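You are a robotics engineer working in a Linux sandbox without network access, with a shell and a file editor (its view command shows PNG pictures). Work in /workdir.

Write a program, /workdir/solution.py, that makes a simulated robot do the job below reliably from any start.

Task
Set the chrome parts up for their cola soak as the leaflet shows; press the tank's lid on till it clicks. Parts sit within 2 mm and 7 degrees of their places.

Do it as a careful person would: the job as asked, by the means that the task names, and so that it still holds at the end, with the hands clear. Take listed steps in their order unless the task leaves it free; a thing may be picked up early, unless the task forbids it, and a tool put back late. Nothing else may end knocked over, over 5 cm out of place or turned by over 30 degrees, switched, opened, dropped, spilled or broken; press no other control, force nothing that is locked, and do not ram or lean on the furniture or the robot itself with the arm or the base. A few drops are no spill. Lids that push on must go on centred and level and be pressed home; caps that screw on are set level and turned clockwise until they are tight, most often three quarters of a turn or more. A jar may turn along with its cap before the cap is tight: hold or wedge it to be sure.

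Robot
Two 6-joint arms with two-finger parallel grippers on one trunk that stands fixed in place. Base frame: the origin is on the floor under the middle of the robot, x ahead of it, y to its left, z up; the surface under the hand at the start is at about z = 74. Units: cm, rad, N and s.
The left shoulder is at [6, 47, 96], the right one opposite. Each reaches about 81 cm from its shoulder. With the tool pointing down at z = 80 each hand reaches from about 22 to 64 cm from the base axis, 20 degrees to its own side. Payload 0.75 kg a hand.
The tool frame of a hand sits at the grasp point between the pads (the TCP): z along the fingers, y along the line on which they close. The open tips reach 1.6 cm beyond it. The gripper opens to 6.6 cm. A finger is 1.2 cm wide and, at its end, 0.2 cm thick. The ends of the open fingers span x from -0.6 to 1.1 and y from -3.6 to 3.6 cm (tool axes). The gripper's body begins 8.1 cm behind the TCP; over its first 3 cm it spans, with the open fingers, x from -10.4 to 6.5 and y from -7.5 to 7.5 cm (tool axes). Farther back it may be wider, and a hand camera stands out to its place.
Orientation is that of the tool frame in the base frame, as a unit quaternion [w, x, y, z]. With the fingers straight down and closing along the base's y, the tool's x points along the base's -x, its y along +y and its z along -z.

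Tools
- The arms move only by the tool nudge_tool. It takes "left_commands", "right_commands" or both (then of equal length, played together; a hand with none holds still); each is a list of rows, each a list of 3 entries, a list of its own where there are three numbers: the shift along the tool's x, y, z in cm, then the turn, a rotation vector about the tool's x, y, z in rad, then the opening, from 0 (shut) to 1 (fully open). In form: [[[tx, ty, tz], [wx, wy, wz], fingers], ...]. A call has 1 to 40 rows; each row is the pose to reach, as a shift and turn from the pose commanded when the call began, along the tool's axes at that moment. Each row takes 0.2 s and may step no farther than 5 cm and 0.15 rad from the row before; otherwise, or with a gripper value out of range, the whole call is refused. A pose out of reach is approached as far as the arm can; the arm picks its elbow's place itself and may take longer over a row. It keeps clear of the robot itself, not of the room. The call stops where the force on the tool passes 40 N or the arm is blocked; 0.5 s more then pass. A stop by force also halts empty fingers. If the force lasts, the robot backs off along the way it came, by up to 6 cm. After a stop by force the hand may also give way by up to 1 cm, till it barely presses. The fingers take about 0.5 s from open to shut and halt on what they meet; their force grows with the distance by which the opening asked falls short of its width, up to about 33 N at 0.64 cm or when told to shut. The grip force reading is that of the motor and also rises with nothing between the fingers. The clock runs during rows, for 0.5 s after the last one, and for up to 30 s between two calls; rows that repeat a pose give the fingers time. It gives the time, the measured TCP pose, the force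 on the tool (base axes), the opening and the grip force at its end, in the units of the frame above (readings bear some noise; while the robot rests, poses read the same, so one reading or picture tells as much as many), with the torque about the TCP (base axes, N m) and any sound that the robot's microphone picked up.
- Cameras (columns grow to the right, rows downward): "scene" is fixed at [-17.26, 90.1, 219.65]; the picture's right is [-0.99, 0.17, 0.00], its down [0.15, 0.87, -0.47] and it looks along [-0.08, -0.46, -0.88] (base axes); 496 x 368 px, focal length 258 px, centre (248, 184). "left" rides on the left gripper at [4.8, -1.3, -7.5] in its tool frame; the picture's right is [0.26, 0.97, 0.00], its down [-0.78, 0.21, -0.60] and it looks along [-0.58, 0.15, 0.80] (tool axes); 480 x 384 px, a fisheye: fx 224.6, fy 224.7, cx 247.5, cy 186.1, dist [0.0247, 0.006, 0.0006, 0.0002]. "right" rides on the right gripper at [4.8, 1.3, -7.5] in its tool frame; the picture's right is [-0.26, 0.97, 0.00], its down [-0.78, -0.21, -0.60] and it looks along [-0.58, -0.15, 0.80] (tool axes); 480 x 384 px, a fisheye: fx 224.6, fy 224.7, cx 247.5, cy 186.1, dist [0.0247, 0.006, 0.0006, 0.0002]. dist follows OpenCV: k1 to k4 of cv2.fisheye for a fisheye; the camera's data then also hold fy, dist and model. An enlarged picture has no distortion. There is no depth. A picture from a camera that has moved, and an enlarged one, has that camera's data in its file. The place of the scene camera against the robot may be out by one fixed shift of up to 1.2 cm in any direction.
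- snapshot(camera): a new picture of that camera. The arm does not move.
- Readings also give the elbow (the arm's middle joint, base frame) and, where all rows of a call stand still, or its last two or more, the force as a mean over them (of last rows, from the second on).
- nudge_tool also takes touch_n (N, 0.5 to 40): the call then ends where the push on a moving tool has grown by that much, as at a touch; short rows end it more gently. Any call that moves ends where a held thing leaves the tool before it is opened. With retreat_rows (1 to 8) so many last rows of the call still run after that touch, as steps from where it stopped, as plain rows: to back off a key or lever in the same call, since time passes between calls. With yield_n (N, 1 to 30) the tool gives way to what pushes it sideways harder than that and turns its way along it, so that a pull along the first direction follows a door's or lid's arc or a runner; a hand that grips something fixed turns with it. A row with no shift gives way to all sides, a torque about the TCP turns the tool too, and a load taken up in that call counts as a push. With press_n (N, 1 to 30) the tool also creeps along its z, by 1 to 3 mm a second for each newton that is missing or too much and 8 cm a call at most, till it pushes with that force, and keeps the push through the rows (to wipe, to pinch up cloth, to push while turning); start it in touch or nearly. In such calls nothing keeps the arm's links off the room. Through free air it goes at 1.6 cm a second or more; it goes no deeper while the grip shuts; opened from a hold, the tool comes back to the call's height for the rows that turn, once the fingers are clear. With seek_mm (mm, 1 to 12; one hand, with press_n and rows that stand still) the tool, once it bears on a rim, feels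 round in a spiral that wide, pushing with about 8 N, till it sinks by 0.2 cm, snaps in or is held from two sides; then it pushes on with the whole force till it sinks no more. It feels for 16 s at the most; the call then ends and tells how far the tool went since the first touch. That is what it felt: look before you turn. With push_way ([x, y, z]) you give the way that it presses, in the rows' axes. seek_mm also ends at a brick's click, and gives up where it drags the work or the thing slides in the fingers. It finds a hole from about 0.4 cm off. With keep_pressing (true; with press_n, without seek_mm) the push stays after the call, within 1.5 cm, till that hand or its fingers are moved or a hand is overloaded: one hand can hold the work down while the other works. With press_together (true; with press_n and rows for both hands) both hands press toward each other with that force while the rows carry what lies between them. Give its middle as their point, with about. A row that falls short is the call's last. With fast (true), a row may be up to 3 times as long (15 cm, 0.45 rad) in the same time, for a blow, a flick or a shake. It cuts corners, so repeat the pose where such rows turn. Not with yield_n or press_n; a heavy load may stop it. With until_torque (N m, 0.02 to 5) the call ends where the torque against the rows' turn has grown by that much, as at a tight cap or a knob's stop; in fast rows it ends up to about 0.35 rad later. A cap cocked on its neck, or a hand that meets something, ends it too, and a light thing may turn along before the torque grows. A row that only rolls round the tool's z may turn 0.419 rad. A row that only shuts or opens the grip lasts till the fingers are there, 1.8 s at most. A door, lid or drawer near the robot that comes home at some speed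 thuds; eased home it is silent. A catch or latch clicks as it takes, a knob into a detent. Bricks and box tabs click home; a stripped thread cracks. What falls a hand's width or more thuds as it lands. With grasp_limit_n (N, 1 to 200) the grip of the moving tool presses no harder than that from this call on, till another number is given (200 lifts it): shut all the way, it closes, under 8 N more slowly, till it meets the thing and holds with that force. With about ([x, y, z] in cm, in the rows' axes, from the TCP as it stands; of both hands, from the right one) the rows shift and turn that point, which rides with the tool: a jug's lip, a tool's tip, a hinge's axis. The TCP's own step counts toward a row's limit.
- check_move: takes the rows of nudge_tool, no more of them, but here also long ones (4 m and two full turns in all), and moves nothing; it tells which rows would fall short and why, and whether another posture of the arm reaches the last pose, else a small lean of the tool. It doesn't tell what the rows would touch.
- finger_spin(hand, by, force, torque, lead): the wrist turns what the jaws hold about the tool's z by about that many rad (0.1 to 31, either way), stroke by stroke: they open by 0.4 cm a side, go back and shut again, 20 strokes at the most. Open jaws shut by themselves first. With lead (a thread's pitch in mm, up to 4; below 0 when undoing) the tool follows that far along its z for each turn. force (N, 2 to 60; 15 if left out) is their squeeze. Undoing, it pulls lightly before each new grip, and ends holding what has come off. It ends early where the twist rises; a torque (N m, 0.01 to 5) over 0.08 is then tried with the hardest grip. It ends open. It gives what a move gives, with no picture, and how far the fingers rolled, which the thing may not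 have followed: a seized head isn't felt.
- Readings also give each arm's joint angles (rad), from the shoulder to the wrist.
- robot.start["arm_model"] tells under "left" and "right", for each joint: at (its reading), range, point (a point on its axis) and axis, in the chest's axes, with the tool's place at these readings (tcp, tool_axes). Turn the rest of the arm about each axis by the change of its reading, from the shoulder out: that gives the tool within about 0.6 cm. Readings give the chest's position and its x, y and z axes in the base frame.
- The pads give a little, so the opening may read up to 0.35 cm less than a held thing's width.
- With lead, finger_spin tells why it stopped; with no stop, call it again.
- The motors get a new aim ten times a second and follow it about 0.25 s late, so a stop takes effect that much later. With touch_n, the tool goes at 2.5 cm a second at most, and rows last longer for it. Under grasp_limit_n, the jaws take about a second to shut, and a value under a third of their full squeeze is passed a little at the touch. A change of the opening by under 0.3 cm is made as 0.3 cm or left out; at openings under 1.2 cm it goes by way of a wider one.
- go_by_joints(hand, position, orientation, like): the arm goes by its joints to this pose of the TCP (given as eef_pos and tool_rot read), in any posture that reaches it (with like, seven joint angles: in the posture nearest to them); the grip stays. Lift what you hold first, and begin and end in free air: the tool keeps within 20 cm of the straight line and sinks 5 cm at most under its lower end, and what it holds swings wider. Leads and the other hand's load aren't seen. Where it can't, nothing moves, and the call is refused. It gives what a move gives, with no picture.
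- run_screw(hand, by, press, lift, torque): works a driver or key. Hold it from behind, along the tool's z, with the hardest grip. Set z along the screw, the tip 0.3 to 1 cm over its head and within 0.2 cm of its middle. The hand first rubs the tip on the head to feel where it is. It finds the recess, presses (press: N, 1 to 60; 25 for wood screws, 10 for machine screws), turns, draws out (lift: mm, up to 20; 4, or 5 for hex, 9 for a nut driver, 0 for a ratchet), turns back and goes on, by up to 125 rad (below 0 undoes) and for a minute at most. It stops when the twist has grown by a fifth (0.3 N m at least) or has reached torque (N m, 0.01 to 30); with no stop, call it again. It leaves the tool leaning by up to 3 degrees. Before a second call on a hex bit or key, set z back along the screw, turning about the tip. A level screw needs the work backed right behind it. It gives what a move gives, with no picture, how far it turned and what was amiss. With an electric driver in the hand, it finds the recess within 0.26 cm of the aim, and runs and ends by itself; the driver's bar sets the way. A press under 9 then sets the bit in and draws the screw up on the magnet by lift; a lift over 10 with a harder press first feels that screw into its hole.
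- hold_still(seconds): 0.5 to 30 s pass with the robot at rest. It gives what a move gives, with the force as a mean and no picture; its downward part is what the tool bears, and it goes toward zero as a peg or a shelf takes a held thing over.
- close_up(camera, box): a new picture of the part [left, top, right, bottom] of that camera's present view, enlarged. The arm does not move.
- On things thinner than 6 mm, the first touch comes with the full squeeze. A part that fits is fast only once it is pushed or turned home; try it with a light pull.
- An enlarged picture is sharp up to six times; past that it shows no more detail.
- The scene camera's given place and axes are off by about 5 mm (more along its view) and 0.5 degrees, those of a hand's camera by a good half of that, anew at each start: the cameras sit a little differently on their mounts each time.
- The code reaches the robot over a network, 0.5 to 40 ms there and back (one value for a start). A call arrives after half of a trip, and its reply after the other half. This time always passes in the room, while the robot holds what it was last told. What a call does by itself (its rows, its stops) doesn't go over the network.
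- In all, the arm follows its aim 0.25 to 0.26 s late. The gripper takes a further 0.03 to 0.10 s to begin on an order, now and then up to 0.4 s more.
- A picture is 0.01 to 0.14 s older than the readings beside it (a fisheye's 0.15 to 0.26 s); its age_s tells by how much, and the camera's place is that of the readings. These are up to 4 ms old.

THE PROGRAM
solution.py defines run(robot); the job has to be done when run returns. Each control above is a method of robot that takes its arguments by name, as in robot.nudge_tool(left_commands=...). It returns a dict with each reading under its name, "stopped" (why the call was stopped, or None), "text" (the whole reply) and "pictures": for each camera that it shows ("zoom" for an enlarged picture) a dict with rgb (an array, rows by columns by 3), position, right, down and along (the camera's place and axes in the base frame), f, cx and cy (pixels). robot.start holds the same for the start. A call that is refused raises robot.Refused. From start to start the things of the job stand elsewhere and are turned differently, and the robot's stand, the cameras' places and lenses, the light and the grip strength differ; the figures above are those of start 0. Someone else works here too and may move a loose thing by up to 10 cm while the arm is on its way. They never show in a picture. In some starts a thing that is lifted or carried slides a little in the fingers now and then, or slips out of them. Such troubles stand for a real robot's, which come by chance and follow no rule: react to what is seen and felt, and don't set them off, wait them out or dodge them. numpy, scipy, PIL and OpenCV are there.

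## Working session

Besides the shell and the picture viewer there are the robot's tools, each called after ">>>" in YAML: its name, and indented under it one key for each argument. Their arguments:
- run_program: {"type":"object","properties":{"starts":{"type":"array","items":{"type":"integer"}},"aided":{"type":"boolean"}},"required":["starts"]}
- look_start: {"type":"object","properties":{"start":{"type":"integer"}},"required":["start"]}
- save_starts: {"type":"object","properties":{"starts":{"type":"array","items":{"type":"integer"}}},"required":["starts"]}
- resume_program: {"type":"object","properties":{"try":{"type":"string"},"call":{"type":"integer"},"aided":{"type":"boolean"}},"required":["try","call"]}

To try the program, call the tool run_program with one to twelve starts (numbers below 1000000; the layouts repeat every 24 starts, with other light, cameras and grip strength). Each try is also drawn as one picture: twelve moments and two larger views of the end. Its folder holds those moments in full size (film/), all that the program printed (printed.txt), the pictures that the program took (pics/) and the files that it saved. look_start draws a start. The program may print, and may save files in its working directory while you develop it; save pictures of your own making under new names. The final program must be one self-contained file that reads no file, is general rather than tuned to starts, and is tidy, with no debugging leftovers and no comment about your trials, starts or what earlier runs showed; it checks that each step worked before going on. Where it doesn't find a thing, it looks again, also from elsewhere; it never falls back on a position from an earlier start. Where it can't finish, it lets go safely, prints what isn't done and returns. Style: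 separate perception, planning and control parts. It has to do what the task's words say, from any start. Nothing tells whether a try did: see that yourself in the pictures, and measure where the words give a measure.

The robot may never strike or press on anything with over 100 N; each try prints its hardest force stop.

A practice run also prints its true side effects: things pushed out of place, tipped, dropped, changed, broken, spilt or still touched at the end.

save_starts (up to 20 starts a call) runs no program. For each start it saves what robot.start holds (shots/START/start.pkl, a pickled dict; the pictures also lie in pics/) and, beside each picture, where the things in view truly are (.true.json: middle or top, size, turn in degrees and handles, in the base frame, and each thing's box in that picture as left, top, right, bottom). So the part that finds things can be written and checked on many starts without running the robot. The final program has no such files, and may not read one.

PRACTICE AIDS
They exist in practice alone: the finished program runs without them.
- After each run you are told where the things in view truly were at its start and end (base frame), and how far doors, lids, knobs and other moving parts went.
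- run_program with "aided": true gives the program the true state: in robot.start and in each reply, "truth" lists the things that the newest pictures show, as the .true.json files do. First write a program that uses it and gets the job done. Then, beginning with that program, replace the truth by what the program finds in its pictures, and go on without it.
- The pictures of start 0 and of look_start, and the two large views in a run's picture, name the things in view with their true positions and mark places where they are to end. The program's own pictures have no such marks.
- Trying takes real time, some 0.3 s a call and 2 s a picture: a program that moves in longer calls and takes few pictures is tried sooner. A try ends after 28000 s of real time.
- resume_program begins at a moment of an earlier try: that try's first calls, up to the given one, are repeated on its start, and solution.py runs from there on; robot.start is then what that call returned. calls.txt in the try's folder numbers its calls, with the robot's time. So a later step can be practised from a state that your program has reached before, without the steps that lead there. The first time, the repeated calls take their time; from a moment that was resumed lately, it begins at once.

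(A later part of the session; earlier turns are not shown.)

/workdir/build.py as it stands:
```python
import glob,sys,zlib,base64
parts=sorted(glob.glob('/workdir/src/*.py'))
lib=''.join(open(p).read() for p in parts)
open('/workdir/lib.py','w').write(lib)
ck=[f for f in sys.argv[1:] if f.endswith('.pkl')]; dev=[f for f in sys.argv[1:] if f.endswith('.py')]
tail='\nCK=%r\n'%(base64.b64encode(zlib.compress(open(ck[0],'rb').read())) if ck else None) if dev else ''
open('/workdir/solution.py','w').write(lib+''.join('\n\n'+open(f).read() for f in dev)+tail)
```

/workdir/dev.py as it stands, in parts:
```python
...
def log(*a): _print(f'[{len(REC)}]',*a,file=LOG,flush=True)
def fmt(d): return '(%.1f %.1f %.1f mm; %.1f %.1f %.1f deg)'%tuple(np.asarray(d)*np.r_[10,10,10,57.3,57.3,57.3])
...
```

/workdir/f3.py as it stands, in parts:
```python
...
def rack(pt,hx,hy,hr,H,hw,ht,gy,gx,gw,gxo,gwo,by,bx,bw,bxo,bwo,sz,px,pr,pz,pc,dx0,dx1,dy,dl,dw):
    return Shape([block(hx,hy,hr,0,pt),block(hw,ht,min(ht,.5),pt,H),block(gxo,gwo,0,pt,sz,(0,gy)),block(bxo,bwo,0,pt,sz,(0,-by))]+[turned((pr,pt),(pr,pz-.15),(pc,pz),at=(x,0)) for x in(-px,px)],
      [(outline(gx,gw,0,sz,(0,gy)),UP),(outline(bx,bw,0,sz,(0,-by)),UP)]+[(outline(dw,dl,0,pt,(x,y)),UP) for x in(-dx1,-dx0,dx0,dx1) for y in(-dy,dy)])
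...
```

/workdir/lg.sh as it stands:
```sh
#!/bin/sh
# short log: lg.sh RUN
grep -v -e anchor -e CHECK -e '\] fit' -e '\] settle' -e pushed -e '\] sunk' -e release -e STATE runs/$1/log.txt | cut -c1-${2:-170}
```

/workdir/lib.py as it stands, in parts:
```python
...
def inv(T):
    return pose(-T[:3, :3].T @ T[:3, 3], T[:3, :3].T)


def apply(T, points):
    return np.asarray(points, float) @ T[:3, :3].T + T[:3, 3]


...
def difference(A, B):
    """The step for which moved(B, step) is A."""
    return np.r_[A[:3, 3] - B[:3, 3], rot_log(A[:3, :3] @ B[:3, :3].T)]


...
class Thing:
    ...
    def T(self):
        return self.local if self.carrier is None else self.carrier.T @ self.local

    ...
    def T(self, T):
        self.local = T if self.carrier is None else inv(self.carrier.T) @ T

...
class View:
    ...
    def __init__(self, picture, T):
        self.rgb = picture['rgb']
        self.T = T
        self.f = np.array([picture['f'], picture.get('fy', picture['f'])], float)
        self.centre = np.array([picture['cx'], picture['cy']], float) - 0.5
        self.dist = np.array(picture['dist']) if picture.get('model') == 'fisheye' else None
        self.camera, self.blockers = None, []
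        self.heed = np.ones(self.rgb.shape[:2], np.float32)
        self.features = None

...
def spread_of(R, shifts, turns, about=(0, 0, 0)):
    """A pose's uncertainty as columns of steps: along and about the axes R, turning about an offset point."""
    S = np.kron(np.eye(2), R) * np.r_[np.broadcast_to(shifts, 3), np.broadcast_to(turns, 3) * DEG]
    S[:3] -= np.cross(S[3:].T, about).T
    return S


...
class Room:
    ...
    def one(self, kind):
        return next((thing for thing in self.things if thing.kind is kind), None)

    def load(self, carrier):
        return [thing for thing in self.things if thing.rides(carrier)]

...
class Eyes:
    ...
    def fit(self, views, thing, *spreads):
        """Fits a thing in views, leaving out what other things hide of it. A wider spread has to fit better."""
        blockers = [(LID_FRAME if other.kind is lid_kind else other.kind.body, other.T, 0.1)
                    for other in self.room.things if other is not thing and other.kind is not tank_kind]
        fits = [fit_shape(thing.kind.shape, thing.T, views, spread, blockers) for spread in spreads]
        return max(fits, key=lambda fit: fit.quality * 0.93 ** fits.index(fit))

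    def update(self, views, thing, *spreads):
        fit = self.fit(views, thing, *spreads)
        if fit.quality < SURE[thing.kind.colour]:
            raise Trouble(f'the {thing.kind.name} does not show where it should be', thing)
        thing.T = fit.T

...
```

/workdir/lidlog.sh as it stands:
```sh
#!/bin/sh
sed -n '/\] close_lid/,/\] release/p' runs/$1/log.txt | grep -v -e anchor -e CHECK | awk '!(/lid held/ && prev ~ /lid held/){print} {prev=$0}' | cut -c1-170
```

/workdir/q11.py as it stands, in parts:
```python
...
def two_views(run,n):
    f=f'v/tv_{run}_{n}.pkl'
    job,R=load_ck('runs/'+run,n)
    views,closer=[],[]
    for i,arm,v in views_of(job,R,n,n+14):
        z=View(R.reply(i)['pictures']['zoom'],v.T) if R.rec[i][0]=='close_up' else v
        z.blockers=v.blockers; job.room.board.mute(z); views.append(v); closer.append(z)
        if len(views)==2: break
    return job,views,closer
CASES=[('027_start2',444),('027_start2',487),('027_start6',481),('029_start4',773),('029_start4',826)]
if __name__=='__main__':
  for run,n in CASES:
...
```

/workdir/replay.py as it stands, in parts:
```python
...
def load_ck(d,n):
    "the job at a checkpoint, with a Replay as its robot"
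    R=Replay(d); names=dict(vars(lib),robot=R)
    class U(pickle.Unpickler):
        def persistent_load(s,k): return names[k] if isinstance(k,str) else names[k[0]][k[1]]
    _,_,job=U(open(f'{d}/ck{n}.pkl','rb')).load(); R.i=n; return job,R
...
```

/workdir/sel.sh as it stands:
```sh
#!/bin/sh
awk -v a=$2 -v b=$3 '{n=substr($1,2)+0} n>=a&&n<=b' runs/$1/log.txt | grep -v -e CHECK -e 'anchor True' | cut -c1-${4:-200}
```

View /workdir/v/a.png

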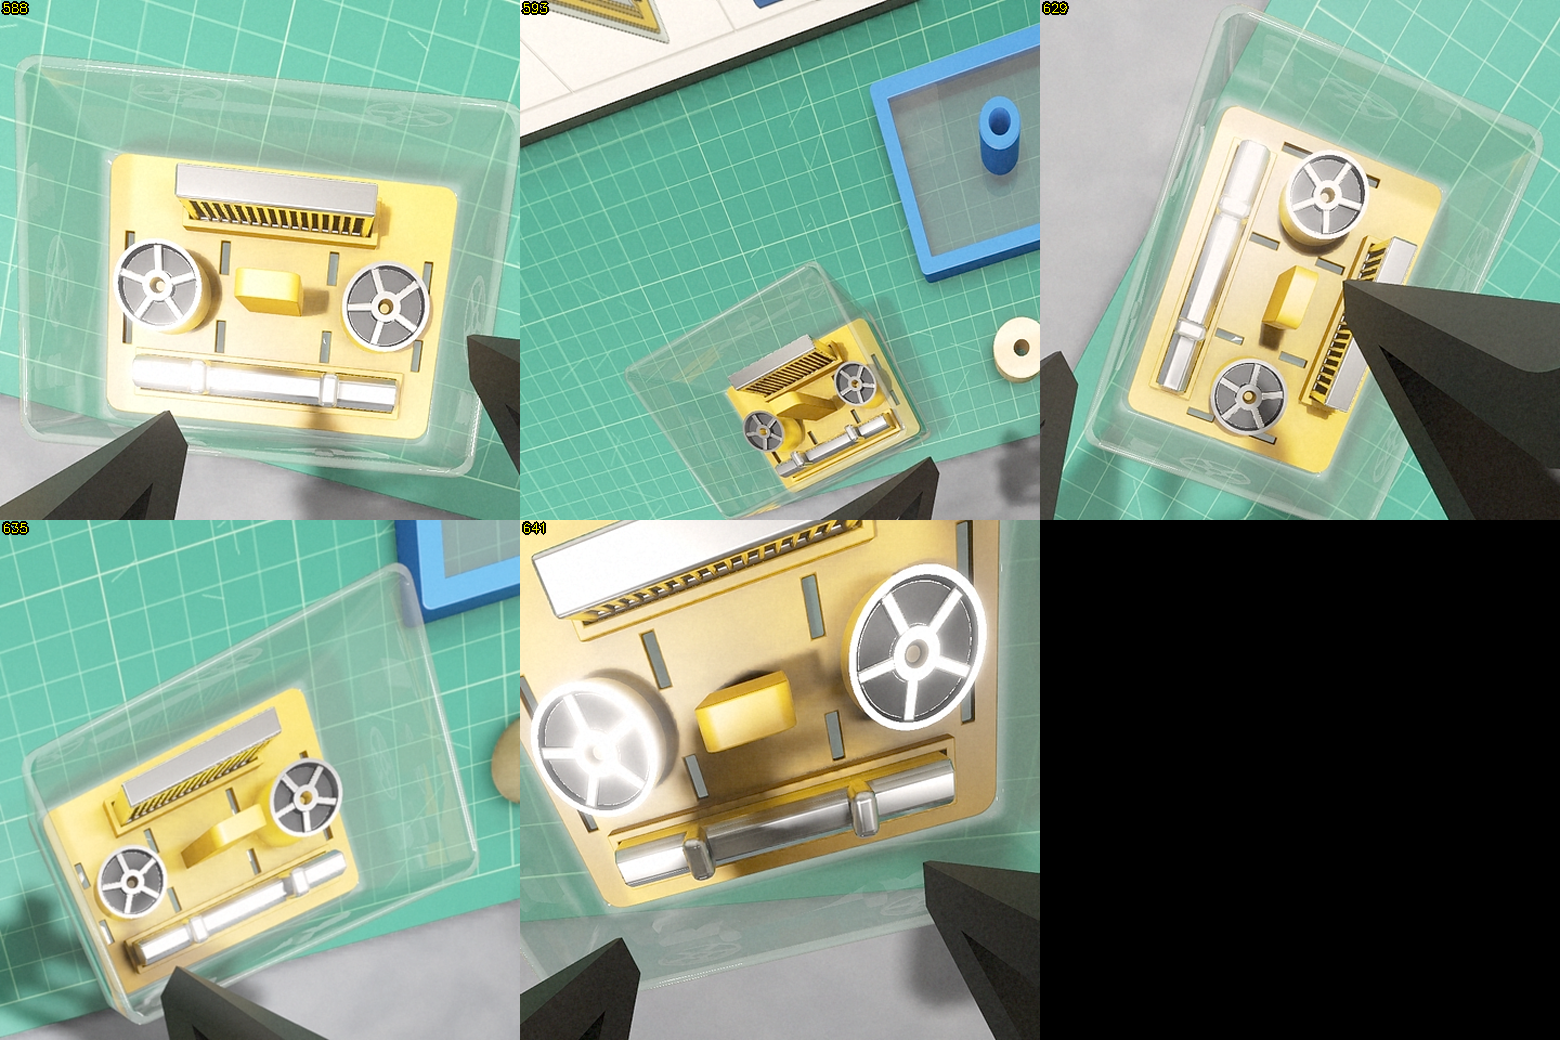

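```bash
cd /workdir; python3 build.py; cat > q12.py <<'E'
from q11 import *
import glob,re,pickle
def cases():
    for d in sorted(glob.glob('runs/030*')+glob.glob('runs/027*')):
        for l in open(d+'/log.txt'):
            m=re.match(r'\[(\d+)\] check_load',l)
            if m and os.path.exists(f'{d}/ck{m[1]}.pkl') and not (d.endswith('13') and int(m[1])>700): yield d[5:],int(m[1])
    yield '029_start4',773
if __name__=='__main__':
  out=[]
  for run,n in cases():
    job,R=load_ck('runs/'+run,n); rack=job.room.one(rack_kind)
    if not any(p.kind is bumper_kind for p in job.room.load(rack)): continue
    try: job,views,closer=two_views(run,n)
    except Exception as e: print(run,n,repr(e)); continue
    room=job.room; tank,rack=room.one(tank_kind),room.one(rack_kind); E=job.eyes
    E.update(views, tank, spread_of(np.eye(3), (0.2, 0.2, 0.04), (0.4, 0.4, 1)))
    E.update(closer, rack, spread_of(np.eye(3), (0.2, 0.2, 0.08), (0.6, 0.6, 1.2)))
    print(run,n,'eyes in rack',[np.round(apply(inv(rack.T),v.T[:3,3])) for v in views])
    for part in room.load(rack):
        if part.kind is not bumper_kind: continue
        part.local=part.seat.local.copy(); G=part.T; R=rack.T[:3,:3]
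        for sp in (spread_of(R,(.1,.1,.05),(.7,1,1)),spread_of(R,(.2,.15,.4),(.7,3,1))):
            f=E.fit(closer,part,sp); T=inv(G)@f.T; print('  ',part.kind.name,'%.2f'%f.quality,fmt(difference(T,np.eye(4))),'h %.2f'%((apply(T,part.kind.body.corners)-part.kind.body.corners)[:,2].max()))
        out.append(dict(run=run,n=n,G=G,R=R,views=[(v.rgb,v.T,{k:x for k,x in vars(v).items() if k not in('blockers','features')}) for v in closer]))
E
python3 q12.py
```

```text
027_start2 444 eyes in rack [array([-6., -0., 22.]), array([-4., -6., 23.])]
   bumper 0.48 (-0.4 0.0 -0.4 mm; -0.5 -0.4 0.1 deg) h 0.01
   bumper 0.50 (-0.5 0.2 -1.1 mm; -0.2 -1.8 0.0 deg) h 0.07
027_start2 487 eyes in rack [array([-16.,  -7.,  22.]), array([ 6., -0., 20.])]
   bumper 0.43 (-0.2 0.1 -0.4 mm; -0.2 0.3 0.3 deg) h -0.01
   bumper 0.45 (0.1 0.3 -1.1 mm; 0.0 -0.1 0.2 deg) h -0.10
027_start6 481 eyes in rack [array([-17.,  -6.,  22.]), array([ 2., -1., 23.])]
   bumper 0.43 (-0.8 0.4 0.5 mm; -0.5 -0.2 0.2 deg) h 0.07
   bumper 0.46 (-1.0 0.3 2.9 mm; -0.7 1.1 0.3 deg) h 0.41
030_start10 478 eyes in rack [array([-0., -0., 23.]), array([-18.,  -6.,  23.])]
   bumper 0.42 (-0.9 0.6 -0.0 mm; -0.7 -0.1 0.0 deg) h 0.01
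   bumper 0.42 (-1.1 0.6 0.2 mm; -0.6 -0.0 0.0 deg) h 0.03
030_start10 518 eyes in rack [array([-4., -2., 22.]), array([10., -3., 23.])]
   bumper 0.41 (-0.3 0.8 0.1 mm; -0.7 -0.4 0.1 deg) h 0.06
   bumper 0.41 (0.0 0.8 0.9 mm; -0.7 -1.6 0.1 deg) h 0.25
030_start11 557 eyes in rack [array([-6., -5., 23.]), array([ 6., -5., 23.])]
   bumper 0.37 (-0.2 0.4 -0.3 mm; -0.0 -0.3 0.4 deg) h 0.01
   bumper 0.36 (0.5 0.7 -1.9 mm; -0.0 0.2 0.3 deg) h -0.17
030_start11 601 eyes in rack [array([-0., -0., 22.]), array([-9., -8., 19.])]
   bumper 0.46 (-0.1 -0.2 0.7 mm; -0.4 0.4 0.3 deg) h 0.11
   bumper 0.48 (-0.2 -0.2 1.3 mm; -0.3 0.6 0.2 deg) h 0.19
030_start11 852 eyes in rack [array([ 3., -3., 22.]), array([-17.,  -7.,  22.])]
   bumper 0.50 (0.3 -0.4 -0.1 mm; -0.7 0.3 0.1 deg) h 0.03
   bumper 0.50 (0.3 -0.4 -0.1 mm; -0.7 0.3 0.1 deg) h 0.02
030_start13 582 eyes in rack [array([ 2., -3., 22.]), array([ 14., -10.,  22.])]
   bumper 0.36 (0.0 0.3 -0.5 mm; -0.3 0.3 -0.0 deg) h -0.02
   bumper 0.39 (-0.6 0.2 -2.4 mm; -0.6 2.0 -0.1 deg) h -0.04
030_start13 624 eyes in rack [array([ 2., -3., 23.]), array([-11.,  -2.,  23.])]
   bumper 0.36 (-0.7 0.3 -0.0 mm; -0.3 0.0 -0.2 deg) h 0.00
   bumper 0.41 (-1.3 0.8 5.4 mm; 0.0 -1.4 -0.1 deg) h 0.68
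030_start14 484 eyes in rack [array([ 0.,  0., 23.]), array([12., -6., 22.])]
   bumper 0.43 (0.5 0.0 -0.1 mm; -0.3 0.5 0.1 deg) h 0.04
   bumper 0.43 (0.4 0.1 -0.4 mm; -0.3 0.7 0.1 deg) h 0.03
030_start14 526 eyes in rack [array([ 0.,  0., 22.]), array([-11.,  -5.,  19.])]
   bumper 0.44 (-0.0 0.5 -0.3 mm; -0.3 -0.3 -0.0 deg) h 0.00
   bumper 0.46 (1.1 0.5 -2.0 mm; -0.3 -1.5 -0.2 deg) h -0.06
030_start15 507 eyes in rack [array([-3., -3., 22.]), array([10., -2., 22.])]
   bumper 0.41 (0.3 0.6 -0.2 mm; -0.7 -0.1 0.1 deg) h -0.00
   bumper 0.42 (-0.0 0.5 -1.5 mm; -0.7 0.9 -0.0 deg) h -0.05
030_start15 556 eyes in rack [array([ 6., -5., 22.]), array([-15.,  -9.,  23.])]
   bumper 0.41 (-0.2 0.1 -0.2 mm; -0.3 0.0 -0.0 deg) h -0.01
   bumper 0.41 (0.3 0.1 -1.0 mm; -0.4 0.1 -0.0 deg) h -0.08
030_start16 559 eyes in rack [array([ 2., -3., 22.]), array([ 14., -10.,  23.])]
   bumper 0.35 (0.7 -0.5 -0.6 mm; -0.3 1.0 0.2 deg) h 0.04
   bumper 0.37 (0.1 -0.2 -2.6 mm; -0.6 1.1 -0.2 deg) h -0.14
030_start16 600 eyes in rack [array([ 2., -3., 23.]), array([-11.,  -5.,  22.])]
   bumper 0.33 (0.0 0.1 -0.2 mm; -0.1 -0.1 -0.2 deg) h -0.01
   bumper 0.34 (0.6 0.2 -1.5 mm; -0.1 -0.7 -0.3 deg) h -0.07Traceback (most recent call last):
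  File "/workdir/q12.py", line 17, in <module>
    E.update(views, tank, spread_of(np.eye(3), (0.2, 0.2, 0.04), (0.4, 0.4, 1)))
    ~~~~~~~~^^^^^^^^^^^^^^^^^^^^^^^^^^^^^^^^^^^^^^^^^^^^^^^^^^^^^^^^^^^^^^^^^^^^
  File "/workdir/lib.py", line 1734, in update
    raise Trouble(f'the {thing.kind.name} does not show where it should be', thing)
lib.Trouble: the tank does not show where it should be
```

```bash
cd /workdir; cat src/30* src/45*; for r in 11 15 16; do ./lg.sh 030_start$r 130 | grep -B3 -A3 TROUBLE; echo; done
```

```text
# ======================================================================================
# Perception: pictures and the board's grid
# ======================================================================================

class View:
    """One picture with its camera model. T is the camera's pose (x right, y down, z ahead)."""

    def __init__(self, picture, T):
        self.rgb = picture['rgb']
        self.T = T
        self.f = np.array([picture['f'], picture.get('fy', picture['f'])], float)
        self.centre = np.array([picture['cx'], picture['cy']], float) - 0.5
        self.dist = np.array(picture['dist']) if picture.get('model') == 'fisheye' else None
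        self.camera, self.blockers = None, []
        self.heed = np.ones(self.rgb.shape[:2], np.float32)
        self.features = None

    def _stretch(self, angle):
        k, a = self.dist, angle * angle
        return 1 + a * (k[0] + a * (k[1] + a * (k[2] + a * k[3])))

    def pixels(self, d):
        """Pixels of points given in the camera's frame."""
        if self.dist is None:
            return self.centre + self.f * d[..., :2] / np.maximum(d[..., 2:], 1e-3)
        radius = np.hypot(d[..., 0], d[..., 1]) + 1e-12
        angle = np.arctan2(radius, d[..., 2])
        return self.centre + self.f * d[..., :2] * (angle * self._stretch(angle) / radius)[..., None]

    def project(self, points):
        return self.pixels(apply(inv(self.T), points))

    def rays(self, uv):
        """Unit rays through pixels, in the camera's frame."""
        m = (np.asarray(uv, float) - self.centre) / self.f
        if self.dist is None:
            return unit(np.concatenate([m, np.ones_like(m[..., :1])], -1))
        radius = np.linalg.norm(m, axis=-1) + 1e-12
        angle = radius
        for _ in range(6):
            angle = radius / self._stretch(angle)
        return np.concatenate([m * (np.sin(angle) / radius)[..., None], np.cos(angle)[..., None]], -1)

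    def on_plane(self, uv, z):
        d = self.rays(uv) @ self.T[:3, :3].T
        return self.T[:3, 3] + d * ((z - self.T[2, 3]) / np.minimum(d[..., 2], -1e-3))[..., None]


def grid_strokes(view):
    """Points on thin bright lines over green: their rays, the planes through the lines, their strength."""
    image = view.rgb.astype(np.float32)
    soft = cv2.GaussianBlur(image, (0, 0), 2)
    green = (soft[..., 1] > 1.25 * soft[..., 0] + 3) & (soft[..., 1] > 1.05 * soft[..., 2]) & (soft[..., 1] > 18)
    green = cv2.erode(green.astype(np.uint8), np.ones((7, 7), np.uint8)) > 0
    light = cv2.GaussianBlur(np.log(image.sum(2) + 20), (0, 0), 1)
    green &= light - cv2.erode(light, np.ones((11, 11), np.uint8)) < 0.5  # sharp edges have a halo like a line
    gy, gx = np.gradient(light)
    (gxy, gxx), gyy = np.gradient(gx), np.gradient(gy, axis=0)
    a, b = (cv2.GaussianBlur(g, (0, 0), 1.3) for g in ((gxx - gyy) / 2, gxy))
    angle = 0.5 * np.arctan2(-b, -a)
    nx, ny = np.cos(angle), np.sin(angle)
    bend = gxx * nx * nx + 2 * gxy * nx * ny + gyy * ny * ny
    t = -(gx * nx + gy * ny) / np.minimum(bend, -1e-6)
    keep = green & (bend < -0.006) & (np.hypot(a, b) > 0.0025) & (abs(t * nx) < 0.55) & (abs(t * ny) < 0.55)
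    row, col = np.nonzero(keep)
    uv = np.stack([col + (t * nx)[keep], row + (t * ny)[keep]], 1)
    rays = view.rays(uv)
    planes = unit(np.cross(rays, view.rays(uv + np.stack([-ny[keep], nx[keep]], 1))))
    steep = rays @ view.T[2, :3] < -0.4
    return rays[steep], planes[steep], -bend[keep][steep]


def fit_grid(view, origin, rough):
    """The camera's pose as the board's grid shows it, with its information matrix, or None.

    origin is a crossing of two heavy lines. With rough, view.T may be several degrees and cm out."""
    rays, planes, strength = grid_strokes(view)
    if len(rays) < 150:
        return None
    R, p = view.T[:3, :3], view.T[:3, 3] - [origin[0], origin[1], BOARD_Z]
    for scale in (0.15, 0.1, 0.08, 0.06, 0.05, 0.05) if rough else (0.05,):
        normals = planes @ R.T
        along = (abs(normals[:, 1]) < abs(normals[:, 0])).astype(int)
        error = normals[np.arange(len(along)), along]
        if rough:
            J, w = np.cross(normals, np.eye(3)[along]), 1 / (1 + (error / scale) ** 2) ** 2
            R = rot_exp(-np.linalg.solve(J.T @ (J * w[:, None]) + 0.5 * np.eye(3), J.T @ (w * error))) @ R
    keep = abs(error) < 0.15
    if keep.sum() < 100:
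        return None
    rays, axis, strength = rays[keep], 1 - along[keep], strength[keep]
    index = np.arange(len(rays))

    d = rays @ R.T
    slope, w = -d[index, axis] / d[:, 2], d[:, 2] ** 4
    heights = p[2] + np.arange(-1, 1.01, 0.025) * (2.5 if rough else 0.7)
    waves = np.stack([np.exp(2j * np.pi * (np.outer(heights, slope[axis == k]) + p[k]) / GRID_PITCH) @ w[axis == k]
                      for k in (0, 1)], 1)
    best = abs(waves).sum(1).argmax()
    p = np.r_[p[:2] - np.angle(waves[best]) * GRID_PITCH / (2 * np.pi), heights[best]]

    for scale in (4, 3, 2, 1.5, 1, 0.7, 0.5, 0.5):
        d = rays @ R.T
        reach = -p[2] / np.minimum(d[:, 2], -0.1)
        spot = (p + d * reach[:, None])[index, axis]
        G = np.eye(3)[axis]
        G[:, 2] = d[index, axis] * reach / p[2]
        per_cm = view.f[0] / reach / np.linalg.norm(G, axis=1)
        J = np.hstack([G, np.cross(d * reach[:, None], G)]) * per_cm[:, None]
        error = wrap(spot, GRID_PITCH) * per_cm
        w = np.minimum(1, per_cm / 8) ** 2 / (1 + (error / scale) ** 2) ** 2
        info = J.T @ (J * w[:, None])
        step = -np.linalg.solve(info + np.diag([10, 10, 10, 2e4, 2e4, 2e4]), J.T @ (w * error))
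        p, R = p + step[:3], rot_exp(step[3:]) @ R
    good = abs(error) < 1
    if good.mean() < 0.62 or min((good & (axis == k)).sum() for k in (0, 1)) < 50:
        return None

    for k in (0, 1) if rough else ():
        clear = good & (axis == k) & (per_cm > 5)
        line = np.round(spot[clear] / GRID_PITCH).astype(int) % 5
        weight = (strength / np.minimum(per_cm, 12))[clear]
        heavy = np.array([np.median(weight[line == n]) if (line == n).sum() > 10 else 0 for n in range(5)])
        if heavy.min() == 0 or heavy.max() < 1.2 * np.sort(heavy)[-2]:
            return None
        p[k] -= GRID_PITCH * ((heavy.argmax() + 2) % 5 - 2)
    return pose(p + [origin[0], origin[1], BOARD_Z], R), info


def ground_spread(board, kind, T, shift, turn):
    """How far a thing on the ground may be from T; across the board's edge its tilt is unsure as well."""
    rise, tilt = (0.15, min(6, 15 / kind.body.radius)) if board.astride(kind.body, T) else (0.03, 0.4)
    tilt = tilt if T[2, 2] > 0.9 else max(tilt, 4)
    return spread_of(np.eye(3), (shift, shift, rise), (tilt, tilt, turn), T[:3, :3] @ kind.body.middle)


def clearest_views(views, shape, T, count):
    """The views that show most of a shape at a pose."""
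    points = apply(T, shape.points[::4])
    return sorted(views, key=lambda view: -in_sight(view, points).mean()
                  / np.linalg.norm(view.T[:3, 3] - points.mean(0)))[:count]


def chrome_share(views, shape, T):
    """How much of a shape's top is without colour in the views, as chrome is that mirrors the ceiling."""
    facing = shape.face_normals @ T[2, :3]
    points = apply(T, shape.face_points[facing > facing.max() - 0.15])
    colours = np.vstack([sample(view.rgb, view.project(points)[:, None])[in_sight(view, points), 0] for view in views])
    return colour_masks(colours)['grey'].sum() / max(len(colours), 1)


def shows_spokes(view, T):
    """Whether the upper face of the rim at T shows five spokes."""
    angles = np.arange(80) * 2 * np.pi / 80
    rings = np.array([np.c_[r * np.cos(angles), r * np.sin(angles), np.full(80, 0.85)] for r in (0.75, 0.95, 1.15, 1.35)])
    points = apply(T, RIM.middle) + np.sign(T[2, 2]) * rings @ T[:3, :3].T
    power = abs(np.fft.rfft(sample(edge_features(view), view.project(points))[..., 0].mean(0)) / 80) ** 2
    return power[[5, 10, 15]].sum() > 0.45 * (power[3:20].sum() + 1e-4)


def free_spots(overhead, board, things):
    """Which spots of the work area are not covered by the things."""
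    free = (overhead.spots[..., 0] < board.near + 30).astype(np.uint8)
    for thing in things:
        cells = (apply(thing.T, thing.kind.body.corners)[:, 1::-1] - overhead.spots[0, 0, 1::-1]) / Overhead.CELL
        cv2.fillConvexPoly(free, cv2.convexHull(np.round(cells).astype(np.int32)), 0)
    return free > 0


def fit_in_survey(views, board, kind, T):
    """Fits a thing that rests near T in the views that show it best."""
    views = clearest_views(views, kind.shape, T, 4)
    fit = fit_shape(kind.shape, T, views, ground_spread(board, kind, T, 0.2, 15 / kind.body.radius), starts=2)
    if kind.colour == 'grey':
        fit.quality *= min(1, chrome_share(views, kind.shape, fit.T) / 0.7)
    return fit


def candidates(overhead, board, kind, known, refuted):
    """Fitted poses at which a thing of a kind may lie clear of the known things, the best first."""
    free, fits = free_spots(overhead, board, known), []
    refuted = [thing for thing in refuted if thing.kind is kind]
    for rest in kind.rests:
        for T in overhead.matches(kind, rest, free, len(refuted) + (5 if kind.colour == 'grey' else 2)):
            guesses = [board.rested(kind.body, T)]
            if board.astride(kind.body, T):
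                guesses.append(raised(T, BOARD_Z - apply(T, kind.body.corners)[:, 2].min()))
            fit = max((fit_in_survey(overhead.views, board, kind, guess) for guess in guesses), key=lambda fit: fit.quality)
            fit.quality *= 1 if rest[2, 2] > 0.1 else 0.6 if kind is rim_kind else 0.85
            tried = any(np.linalg.norm(apply(fit.T, kind.body.middle) - thing.middle) < 0.6
                        and abs(fit.T[2, 2] - thing.T[2, 2]) < 0.5 for thing in refuted)
            clear = all(gap_between(kind.body, fit.T, thing.kind.body, thing.T) > -0.2 for thing in known)
            if fit.quality > 0.15 and clear and not tried:
                fits.append(fit)
    return sorted(fits, key=lambda fit: -fit.quality)[:6]


def detect(views, board, kinds, known, refuted=()):
    """The things of these kinds that the views show. Chrome parts look alike, so they are shared out together."""
    overhead, things = Overhead(views, board), []
    chrome = [kind for kind in kinds if kind.colour == 'grey']
    for kind in kinds:
        for fit in candidates(overhead, board, kind, known + things, refuted)[:1] if kind not in chrome else ():
            things.append(Thing(kind, fit.T))
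    found = {kind: candidates(overhead, board, kind, known + things, refuted) for kind in set(chrome)}
    clash = {(a, b) for (first, a), (second, b)
             in itertools.product([(kind, fit) for kind in found for fit in found[kind]], repeat=2)
             if a is b or gap_between(first.body, a.T, second.body, b.T) < -0.2}
    choices = itertools.product(*(found[kind] + [None] for kind in chrome))
    best = max((fits for fits in choices if clash.isdisjoint(itertools.combinations(fits, 2))),
               key=lambda fits: sum(fit.quality for fit in fits if fit))
    return things + [Thing(kind, fit.T) for kind, fit in zip(chrome, best) if fit]
[150] drag tank 
[150] pick left tank 0.6 tilt 13
[179] pick left rack 1.2 tilt 6
[184] TROUBLE Trouble('the rack does not show where it should be')
[184] take_stock
[230] STOCK lid(59.8 -17.3 76.0 90/0) nel(38.2 -18.4 77.2 -0/1) ank(45.0 4.7 77.7 -87/0) and(45.3 -15.3 75.6 0/0) rim(31.1 5.4 74.
[230] pick left rack 0.2 tilt 13
--
[625] close_lid right lid lid
[654] height lid 0.81 (-0.0 0.0 4.3 mm; 2.5 0.0 0.4 deg)
[676] height lid 0.88 (-1.7 0.1 6.5 mm; -0.2 -1.6 0.4 deg)
[699] TROUBLE Trouble('the tank does not show where it should be')
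[699] put_away right lid
[713] take_stock
[759] STOCK lid(59.0 -17.3 76.0 -90/0) nel(38.2 -18.4 77.2 -0/1) and(45.3 -15.3 75.6 0/0) ank(60.0 6.8 77.7 -90/1) rim(60.0 2.0 76
[759] bring_tank
[759] drag tank 
[759] pick left tank 0.8 tilt 20
[783] TROUBLE Trouble('the tank does not show where it should be')
[783] take_stock
[828] STOCK lid(59.0 -17.3 76.0 -90/0) nel(38.2 -18.4 77.2 -0/1) and(45.3 -15.3 75.6 0/0) ank(39.5 1.5 77.6 -66/0) rim(41.4 -2.8 7
[828] bring_tank

[158] height rack 0.14 (-0.4 -1.0 -0.1 mm; -0.4 1.1 0.0 deg)
[163] check_load
[174] pick left rim 0.5 tilt 8
[187] TROUBLE Trouble('the fingers did not get round the rim')
[192] take_stock
[238] STOCK ack(44.7 10.2 77.4 -89/0) lid(60.1 -17.5 76.0 90/0) nel(39.1 -2.9 77.1 0/1) ank(44.7 10.3 77.6 -89/0) and(45.6 -15.5 7
[238] check_load

[140] bring_tank
[140] drag tank 
[140] pick right tank 0.5 tilt 20
[152] TROUBLE Trouble('the fingers did not get round the tank')
[157] take_stock
[202] STOCK ack(58.7 10.7 77.0 94/0) lid(61.0 -27.1 76.0 177/0) nel(34.3 -11.9 76.6 0/0) ank(58.2 -9.1 77.6 -90/0) and(45.7 -30.6 
[202] bring_tank
```

```bash
cd /workdir; ./sel.sh 030_start11 625 860 250 | grep -v -e 'fit rim' -e 'fit grille' -e 'fit bumper' -e 'height rim'
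```

```text
[625] close_lid right lid lid
[630] anchor False (0.0 0.0 0.0 mm; 0.0 0.0 0.0 deg)
[630] fit lid held q0.61 seen 56 (-0.5 -0.5 0.1 mm; 0.1 0.0 0.1 deg)
[630] fit lid held q0.61 seen 56 (-0.5 -0.5 0.1 mm; 0.1 0.0 0.1 deg)
[630] fit rack q0.24 seen 86 (-1.3 -1.0 -0.4 mm; -0.0 -0.1 -0.2 deg)
[631] settle 1 0.06 (-0.0 -0.0 -1.5 mm; 0.3 -0.1 0.0 deg)
[636] settle 4 0.13 (0.4 -1.2 -0.7 mm; 0.1 -0.0 0.0 deg)
[638] anchor False (0.0 0.0 0.0 mm; 0.0 0.0 0.0 deg)
[638] fit lid held q0.61 seen 56 (-0.1 0.1 0.0 mm; 0.1 0.1 0.2 deg)
[638] fit lid held q0.61 seen 56 (-0.2 0.1 0.0 mm; 0.1 0.1 0.2 deg)
[638] fit rack q0.27 seen 79 (0.3 -0.2 -0.3 mm; -0.0 -0.0 0.1 deg)
[642] settle 4 0.08 (-0.1 -0.5 0.5 mm; 0.7 -0.0 -0.2 deg)
[643] pushed (-1.3 0.2 -1.0 mm; 0.1 0.2 0.2 deg) at [45.04  3.93 83.7 ] [1.2 1.1 0.9]
[644] pushed (2.1 -2.0 -1.6 mm; -0.2 -0.1 0.1 deg) at [44.9   4.   83.65] [ 4.2  3.9 -3.4]
[645] pushed (4.9 -4.1 -1.3 mm; -0.2 -0.2 -0.1 deg) at [44.89  4.   83.69] [ 6.9  5.4 -3.4]
[646] pushed (4.9 -4.1 -1.1 mm; -0.2 -0.2 -0.1 deg) at [44.89  3.99 83.7 ] [ 6.3  6.3 -3.5]
[647] pushed (4.6 -4.0 -0.7 mm; -0.1 -0.0 -0.4 deg) at [44.83  4.06 83.56] [1.6 0.  1.3]
[648] pushed (4.9 -4.3 -0.7 mm; -0.1 0.1 -0.5 deg) at [44.8   4.08 83.39] [ 0.8 -1.6  1.2]
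[649] pushed (4.9 -3.9 -0.0 mm; 0.1 0.3 -0.8 deg) at [44.76  4.14 83.28] [ 0.4 -0.4  1.3]
[650] pushed (5.0 -3.7 1.2 mm; 0.4 0.5 -1.1 deg) at [44.78  4.19 83.23] [-0.8 -1.9  6. ]
[652] sunk 0.37 0.2 -0.1 4.0 | 0.5 0.1 3.7 p2.6 F8
[654] anchor False (0.0 0.0 0.0 mm; 0.0 0.0 0.0 deg)
[654] fit lid held q0.62 seen 58 (-0.2 0.7 0.1 mm; 1.9 -0.3 1.8 deg)
[654] fit lid held q0.62 seen 58 (-0.2 0.6 0.1 mm; 1.9 -0.3 1.8 deg)
[654] fit rack q0.20 seen 74 (0.2 -0.0 -0.5 mm; -0.0 0.1 0.0 deg)
[654] height lid 0.81 (-0.0 0.0 4.3 mm; 2.5 0.0 0.4 deg)
[657] settle 3 0.06 (0.3 0.3 0.6 mm; 0.4 -0.1 0.1 deg)
[659] anchor False (0.0 0.0 0.0 mm; 0.0 0.0 0.0 deg)
[659] fit lid held q0.64 seen 58 (-0.3 0.6 -0.1 mm; 1.5 0.2 2.6 deg)
[659] fit lid held q0.64 seen 58 (-0.3 0.6 -0.1 mm; 1.5 0.2 2.6 deg)
[659] fit rack q0.21 seen 78 (-0.5 0.0 -0.2 mm; 0.0 0.0 -0.0 deg)
[663] settle 4 0.12 (-0.6 -0.1 -1.2 mm; 0.6 0.8 0.3 deg)
[664] pushed (0.2 -0.4 -1.8 mm; -0.1 0.1 -0.1 deg) at [44.29  4.68 83.58] [-3.7 -5.   2.7]
[665] pushed (-0.8 0.5 -0.7 mm; 0.0 0.1 -0.1 deg) at [44.46  4.46 83.68] [ 3.1  5.3 -3.6]
[666] pushed (-4.5 4.7 1.1 mm; 0.5 0.0 0.1 deg) at [44.47  4.49 83.87] [ 5.6  9.5 -4.2]
[667] pushed (-4.7 4.0 1.0 mm; 0.4 0.3 -0.1 deg) at [44.46  4.46 83.86] [-2.7 -1.9  0.8]
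[668] pushed (-5.2 4.0 0.3 mm; 0.2 0.1 -0.1 deg) at [44.45  4.42 83.63] [-0.7  0.6  1.3]
[669] pushed (-4.4 4.4 0.9 mm; 0.3 -0.1 -0.1 deg) at [44.52  4.42 83.52] [-3.5 -1.8  1.3]
[670] pushed (-4.9 4.1 1.3 mm; 0.3 0.2 -0.1 deg) at [44.54  4.37 83.39] [-2.7 -0.9  1.5]
[671] pushed (-3.9 4.1 3.2 mm; 0.4 -0.1 0.1 deg) at [44.6   4.38 83.4 ] [-1.1  0.   4.4]
[674] sunk 0.62 0.1 0.1 6.3 | 0.1 0.1 6.3 p2.6 F4 | 0.2 0.2 6.2 p5.2 F7
[676] anchor False (0.0 0.0 0.0 mm; 0.0 0.0 0.0 deg)
[676] fit lid held q0.61 seen 58 (0.1 0.4 0.3 mm; 0.5 -0.9 3.1 deg)
[676] fit lid held q0.61 seen 58 (0.1 0.4 0.3 mm; 0.5 -1.0 3.1 deg)
[676] fit rack q0.20 seen 76 (0.5 -0.0 -0.1 mm; 0.0 0.1 0.2 deg)
[676] height lid 0.88 (-1.7 0.1 6.5 mm; -0.2 -1.6 0.4 deg)
[680] settle 4 0.12 (-0.6 -0.7 -0.2 mm; -0.9 -0.8 -0.0 deg)
[682] anchor False (0.0 0.0 0.0 mm; 0.0 0.0 0.0 deg)
[682] fit lid held q0.59 seen 58 (-0.1 -0.1 0.1 mm; -0.7 -0.7 3.0 deg)
[682] fit lid held q0.59 seen 58 (-0.1 -0.1 0.1 mm; -0.7 -0.7 3.0 deg)
[682] fit rack q0.24 seen 73 (-0.9 -0.5 0.0 mm; -0.0 -0.1 0.3 deg)
[686] settle 4 0.12 (0.0 1.0 0.3 mm; -0.3 -0.7 -0.3 deg)
[687] pushed (0.8 0.7 1.9 mm; 0.3 -0.1 -0.2 deg) at [44.46  4.09 83.89] [0.5 0.3 0. ]
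[688] pushed (-1.7 -1.4 -1.9 mm; -0.2 0.4 -0.2 deg) at [44.6   4.25 83.5 ] [-5.5 -7.1  0.2]
[689] pushed (-2.6 -2.3 -4.2 mm; -0.6 0.7 -0.1 deg) at [44.78  4.46 83.27] [ -7.1 -10.8   0.2]
[690] pushed (-2.5 -2.6 -4.1 mm; -0.7 0.6 -0.1 deg) at [44.95  4.62 83.29] [-8.9 -9.8  0.8]
[691] pushed (-2.3 -2.6 -4.8 mm; -0.7 0.7 -0.4 deg) at [45.2   4.81 83.08] [ -8.2 -10.   -0.5]
[692] pushed (-2.3 -1.9 -3.6 mm; -0.6 0.4 -0.0 deg) at [45.37  5.08 83.  ] [ -7.7 -10.2   0.8]
[693] pushed (-1.9 -2.0 -2.3 mm; -0.2 0.4 0.0 deg) at [45.6   5.33 82.95] [-10.1 -11.4   1.4]
[694] pushed (-1.6 -1.0 -0.3 mm; -0.1 0.3 0.1 deg) at [45.82  5.63 82.99] [ -8.9 -12.3   2.6]
[697] sunk 0.17 -0.2 0.2 1.8 | -0.2 0.2 1.7 | -0.3 0.0 1.7 p2.6 F6
[699] anchor False (0.0 0.0 0.0 mm; 0.0 0.0 0.0 deg)
[699] fit lid held q0.64 seen 58 (-0.3 -0.1 -0.0 mm; -0.4 -0.0 4.2 deg)
[699] fit lid held q0.64 seen 58 (-0.3 -0.1 -0.0 mm; -0.4 -0.0 4.2 deg)
[699] fit rack q0.03 seen 60 (-1.7 -0.5 0.0 mm; 0.0 -0.0 0.1 deg)
[699] TROUBLE Trouble('the tank does not show where it should be')
[699] put_away right lid
[703] settle 1 0.04 (0.1 -0.4 0.2 mm; -0.3 -0.1 -0.5 deg)
[708] sunk 0.05 -0.1 -0.9 2.2 | 1.6 -0.0 1.5 | 0.3 1.5 0.4 | -0.2 0.5 0.6 | -0.2 0.4 0.5 p2.6 F3
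[708] release right lid
[713] take_stock
[759] STOCK lid(59.0 -17.3 76.0 -90/0) nel(38.2 -18.4 77.2 -0/1) and(45.3 -15.3 75.6 0/0) ank(60.0 6.8 77.7 -90/1) rim(60.0 2.0 76.6 -90/1) rim(60.0 11.5 76.3 -105/3) lle(63.6 6.7 77.0 91/1) per(56.4 6.7 77.0 -89/1) ack(60.0 6.8 77.5 -90/1)
[759] STATE rim(4.71 -0.03 0.42 -0/1) rim(-4.85 -0.03 0.31 -15/3) lle(0.03 3.63 0.40 -179/0) per(-0.01 -3.62 0.45 0/1) ack(0.05 0.02 0.56 0/1)
[759] bring_tank
[759] drag tank 
[759] pick left tank 0.8 tilt 20
[763] fit tank q0.40 seen 77 (0.5 -2.1 -0.0 mm; 0.1 0.1 0.1 deg)
[763] fit tank q0.39 seen 77 (0.3 -1.2 0.1 mm; -0.4 0.1 -0.1 deg)
[766] settle 1 0.05 (0.2 -0.4 0.5 mm; -0.7 0.2 0.2 deg)
[767] settle 1 0.14 (-0.9 0.7 -1.8 mm; 0.1 0.9 -0.3 deg)
[768] settle 1 0.03 (-0.1 -0.1 0.1 mm; -0.1 0.8 -0.3 deg)
[773] release left tank
[783] fit tank q0.18 seen 103 (3.2 -1.7 -0.0 mm; -0.1 0.2 -0.8 deg)
[783] TROUBLE Trouble('the tank does not show where it should be')
[783] take_stock
[828] STOCK lid(59.0 -17.3 76.0 -90/0) nel(38.2 -18.4 77.2 -0/1) and(45.3 -15.3 75.6 0/0) ank(39.5 1.5 77.6 -66/0) rim(41.4 -2.8 76.5 -66/1) rim(37.6 5.8 76.2 -81/3) lle(42.9 2.9 76.9 115/1) per(36.3 0.0 76.9 -65/1) ack(39.6 1.5 77.4 -66/1)
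[828] STATE rim(4.71 -0.03 0.42 -0/1) rim(-4.85 -0.03 0.31 -15/3) lle(0.03 3.63 0.40 -179/0) per(-0.01 -3.62 0.45 0/1) ack(0.05 0.02 0.56 0/1)
[828] bring_tank
[828] drag tank 
[828] pick right tank 0.2 tilt 6
[832] anchor False (0.0 0.0 0.0 mm; 0.0 0.0 0.0 deg)
[832] fit tank q0.73 seen 52 (-1.2 0.1 -0.9 mm; 0.3 0.3 0.2 deg)
[832] fit tank q0.71 seen 52 (-1.0 -0.0 -1.3 mm; -0.7 0.7 -0.5 deg)
[834] settle 0 0.13 (-0.8 1.0 0.8 mm; 0.2 0.2 -0.3 deg)
[835] settle 1 0.07 (-0.6 0.2 0.6 mm; -0.4 0.4 0.0 deg)
[836] settle 1 0.11 (0.2 -0.0 -1.3 mm; -0.8 0.3 0.1 deg)
[841] release right tank
[852] fit tank q0.60 seen 94 (0.4 -0.2 -0.8 mm; -0.1 -0.1 0.4 deg)
[852] STATE rim(4.71 -0.03 0.42 -0/1) rim(-4.85 -0.03 0.31 -15/3) lle(0.03 3.63 0.40 -179/0) per(-0.01 -3.62 0.45 0/1) ack(0.05 0.02 0.56 0/1)
[852] check_load
```

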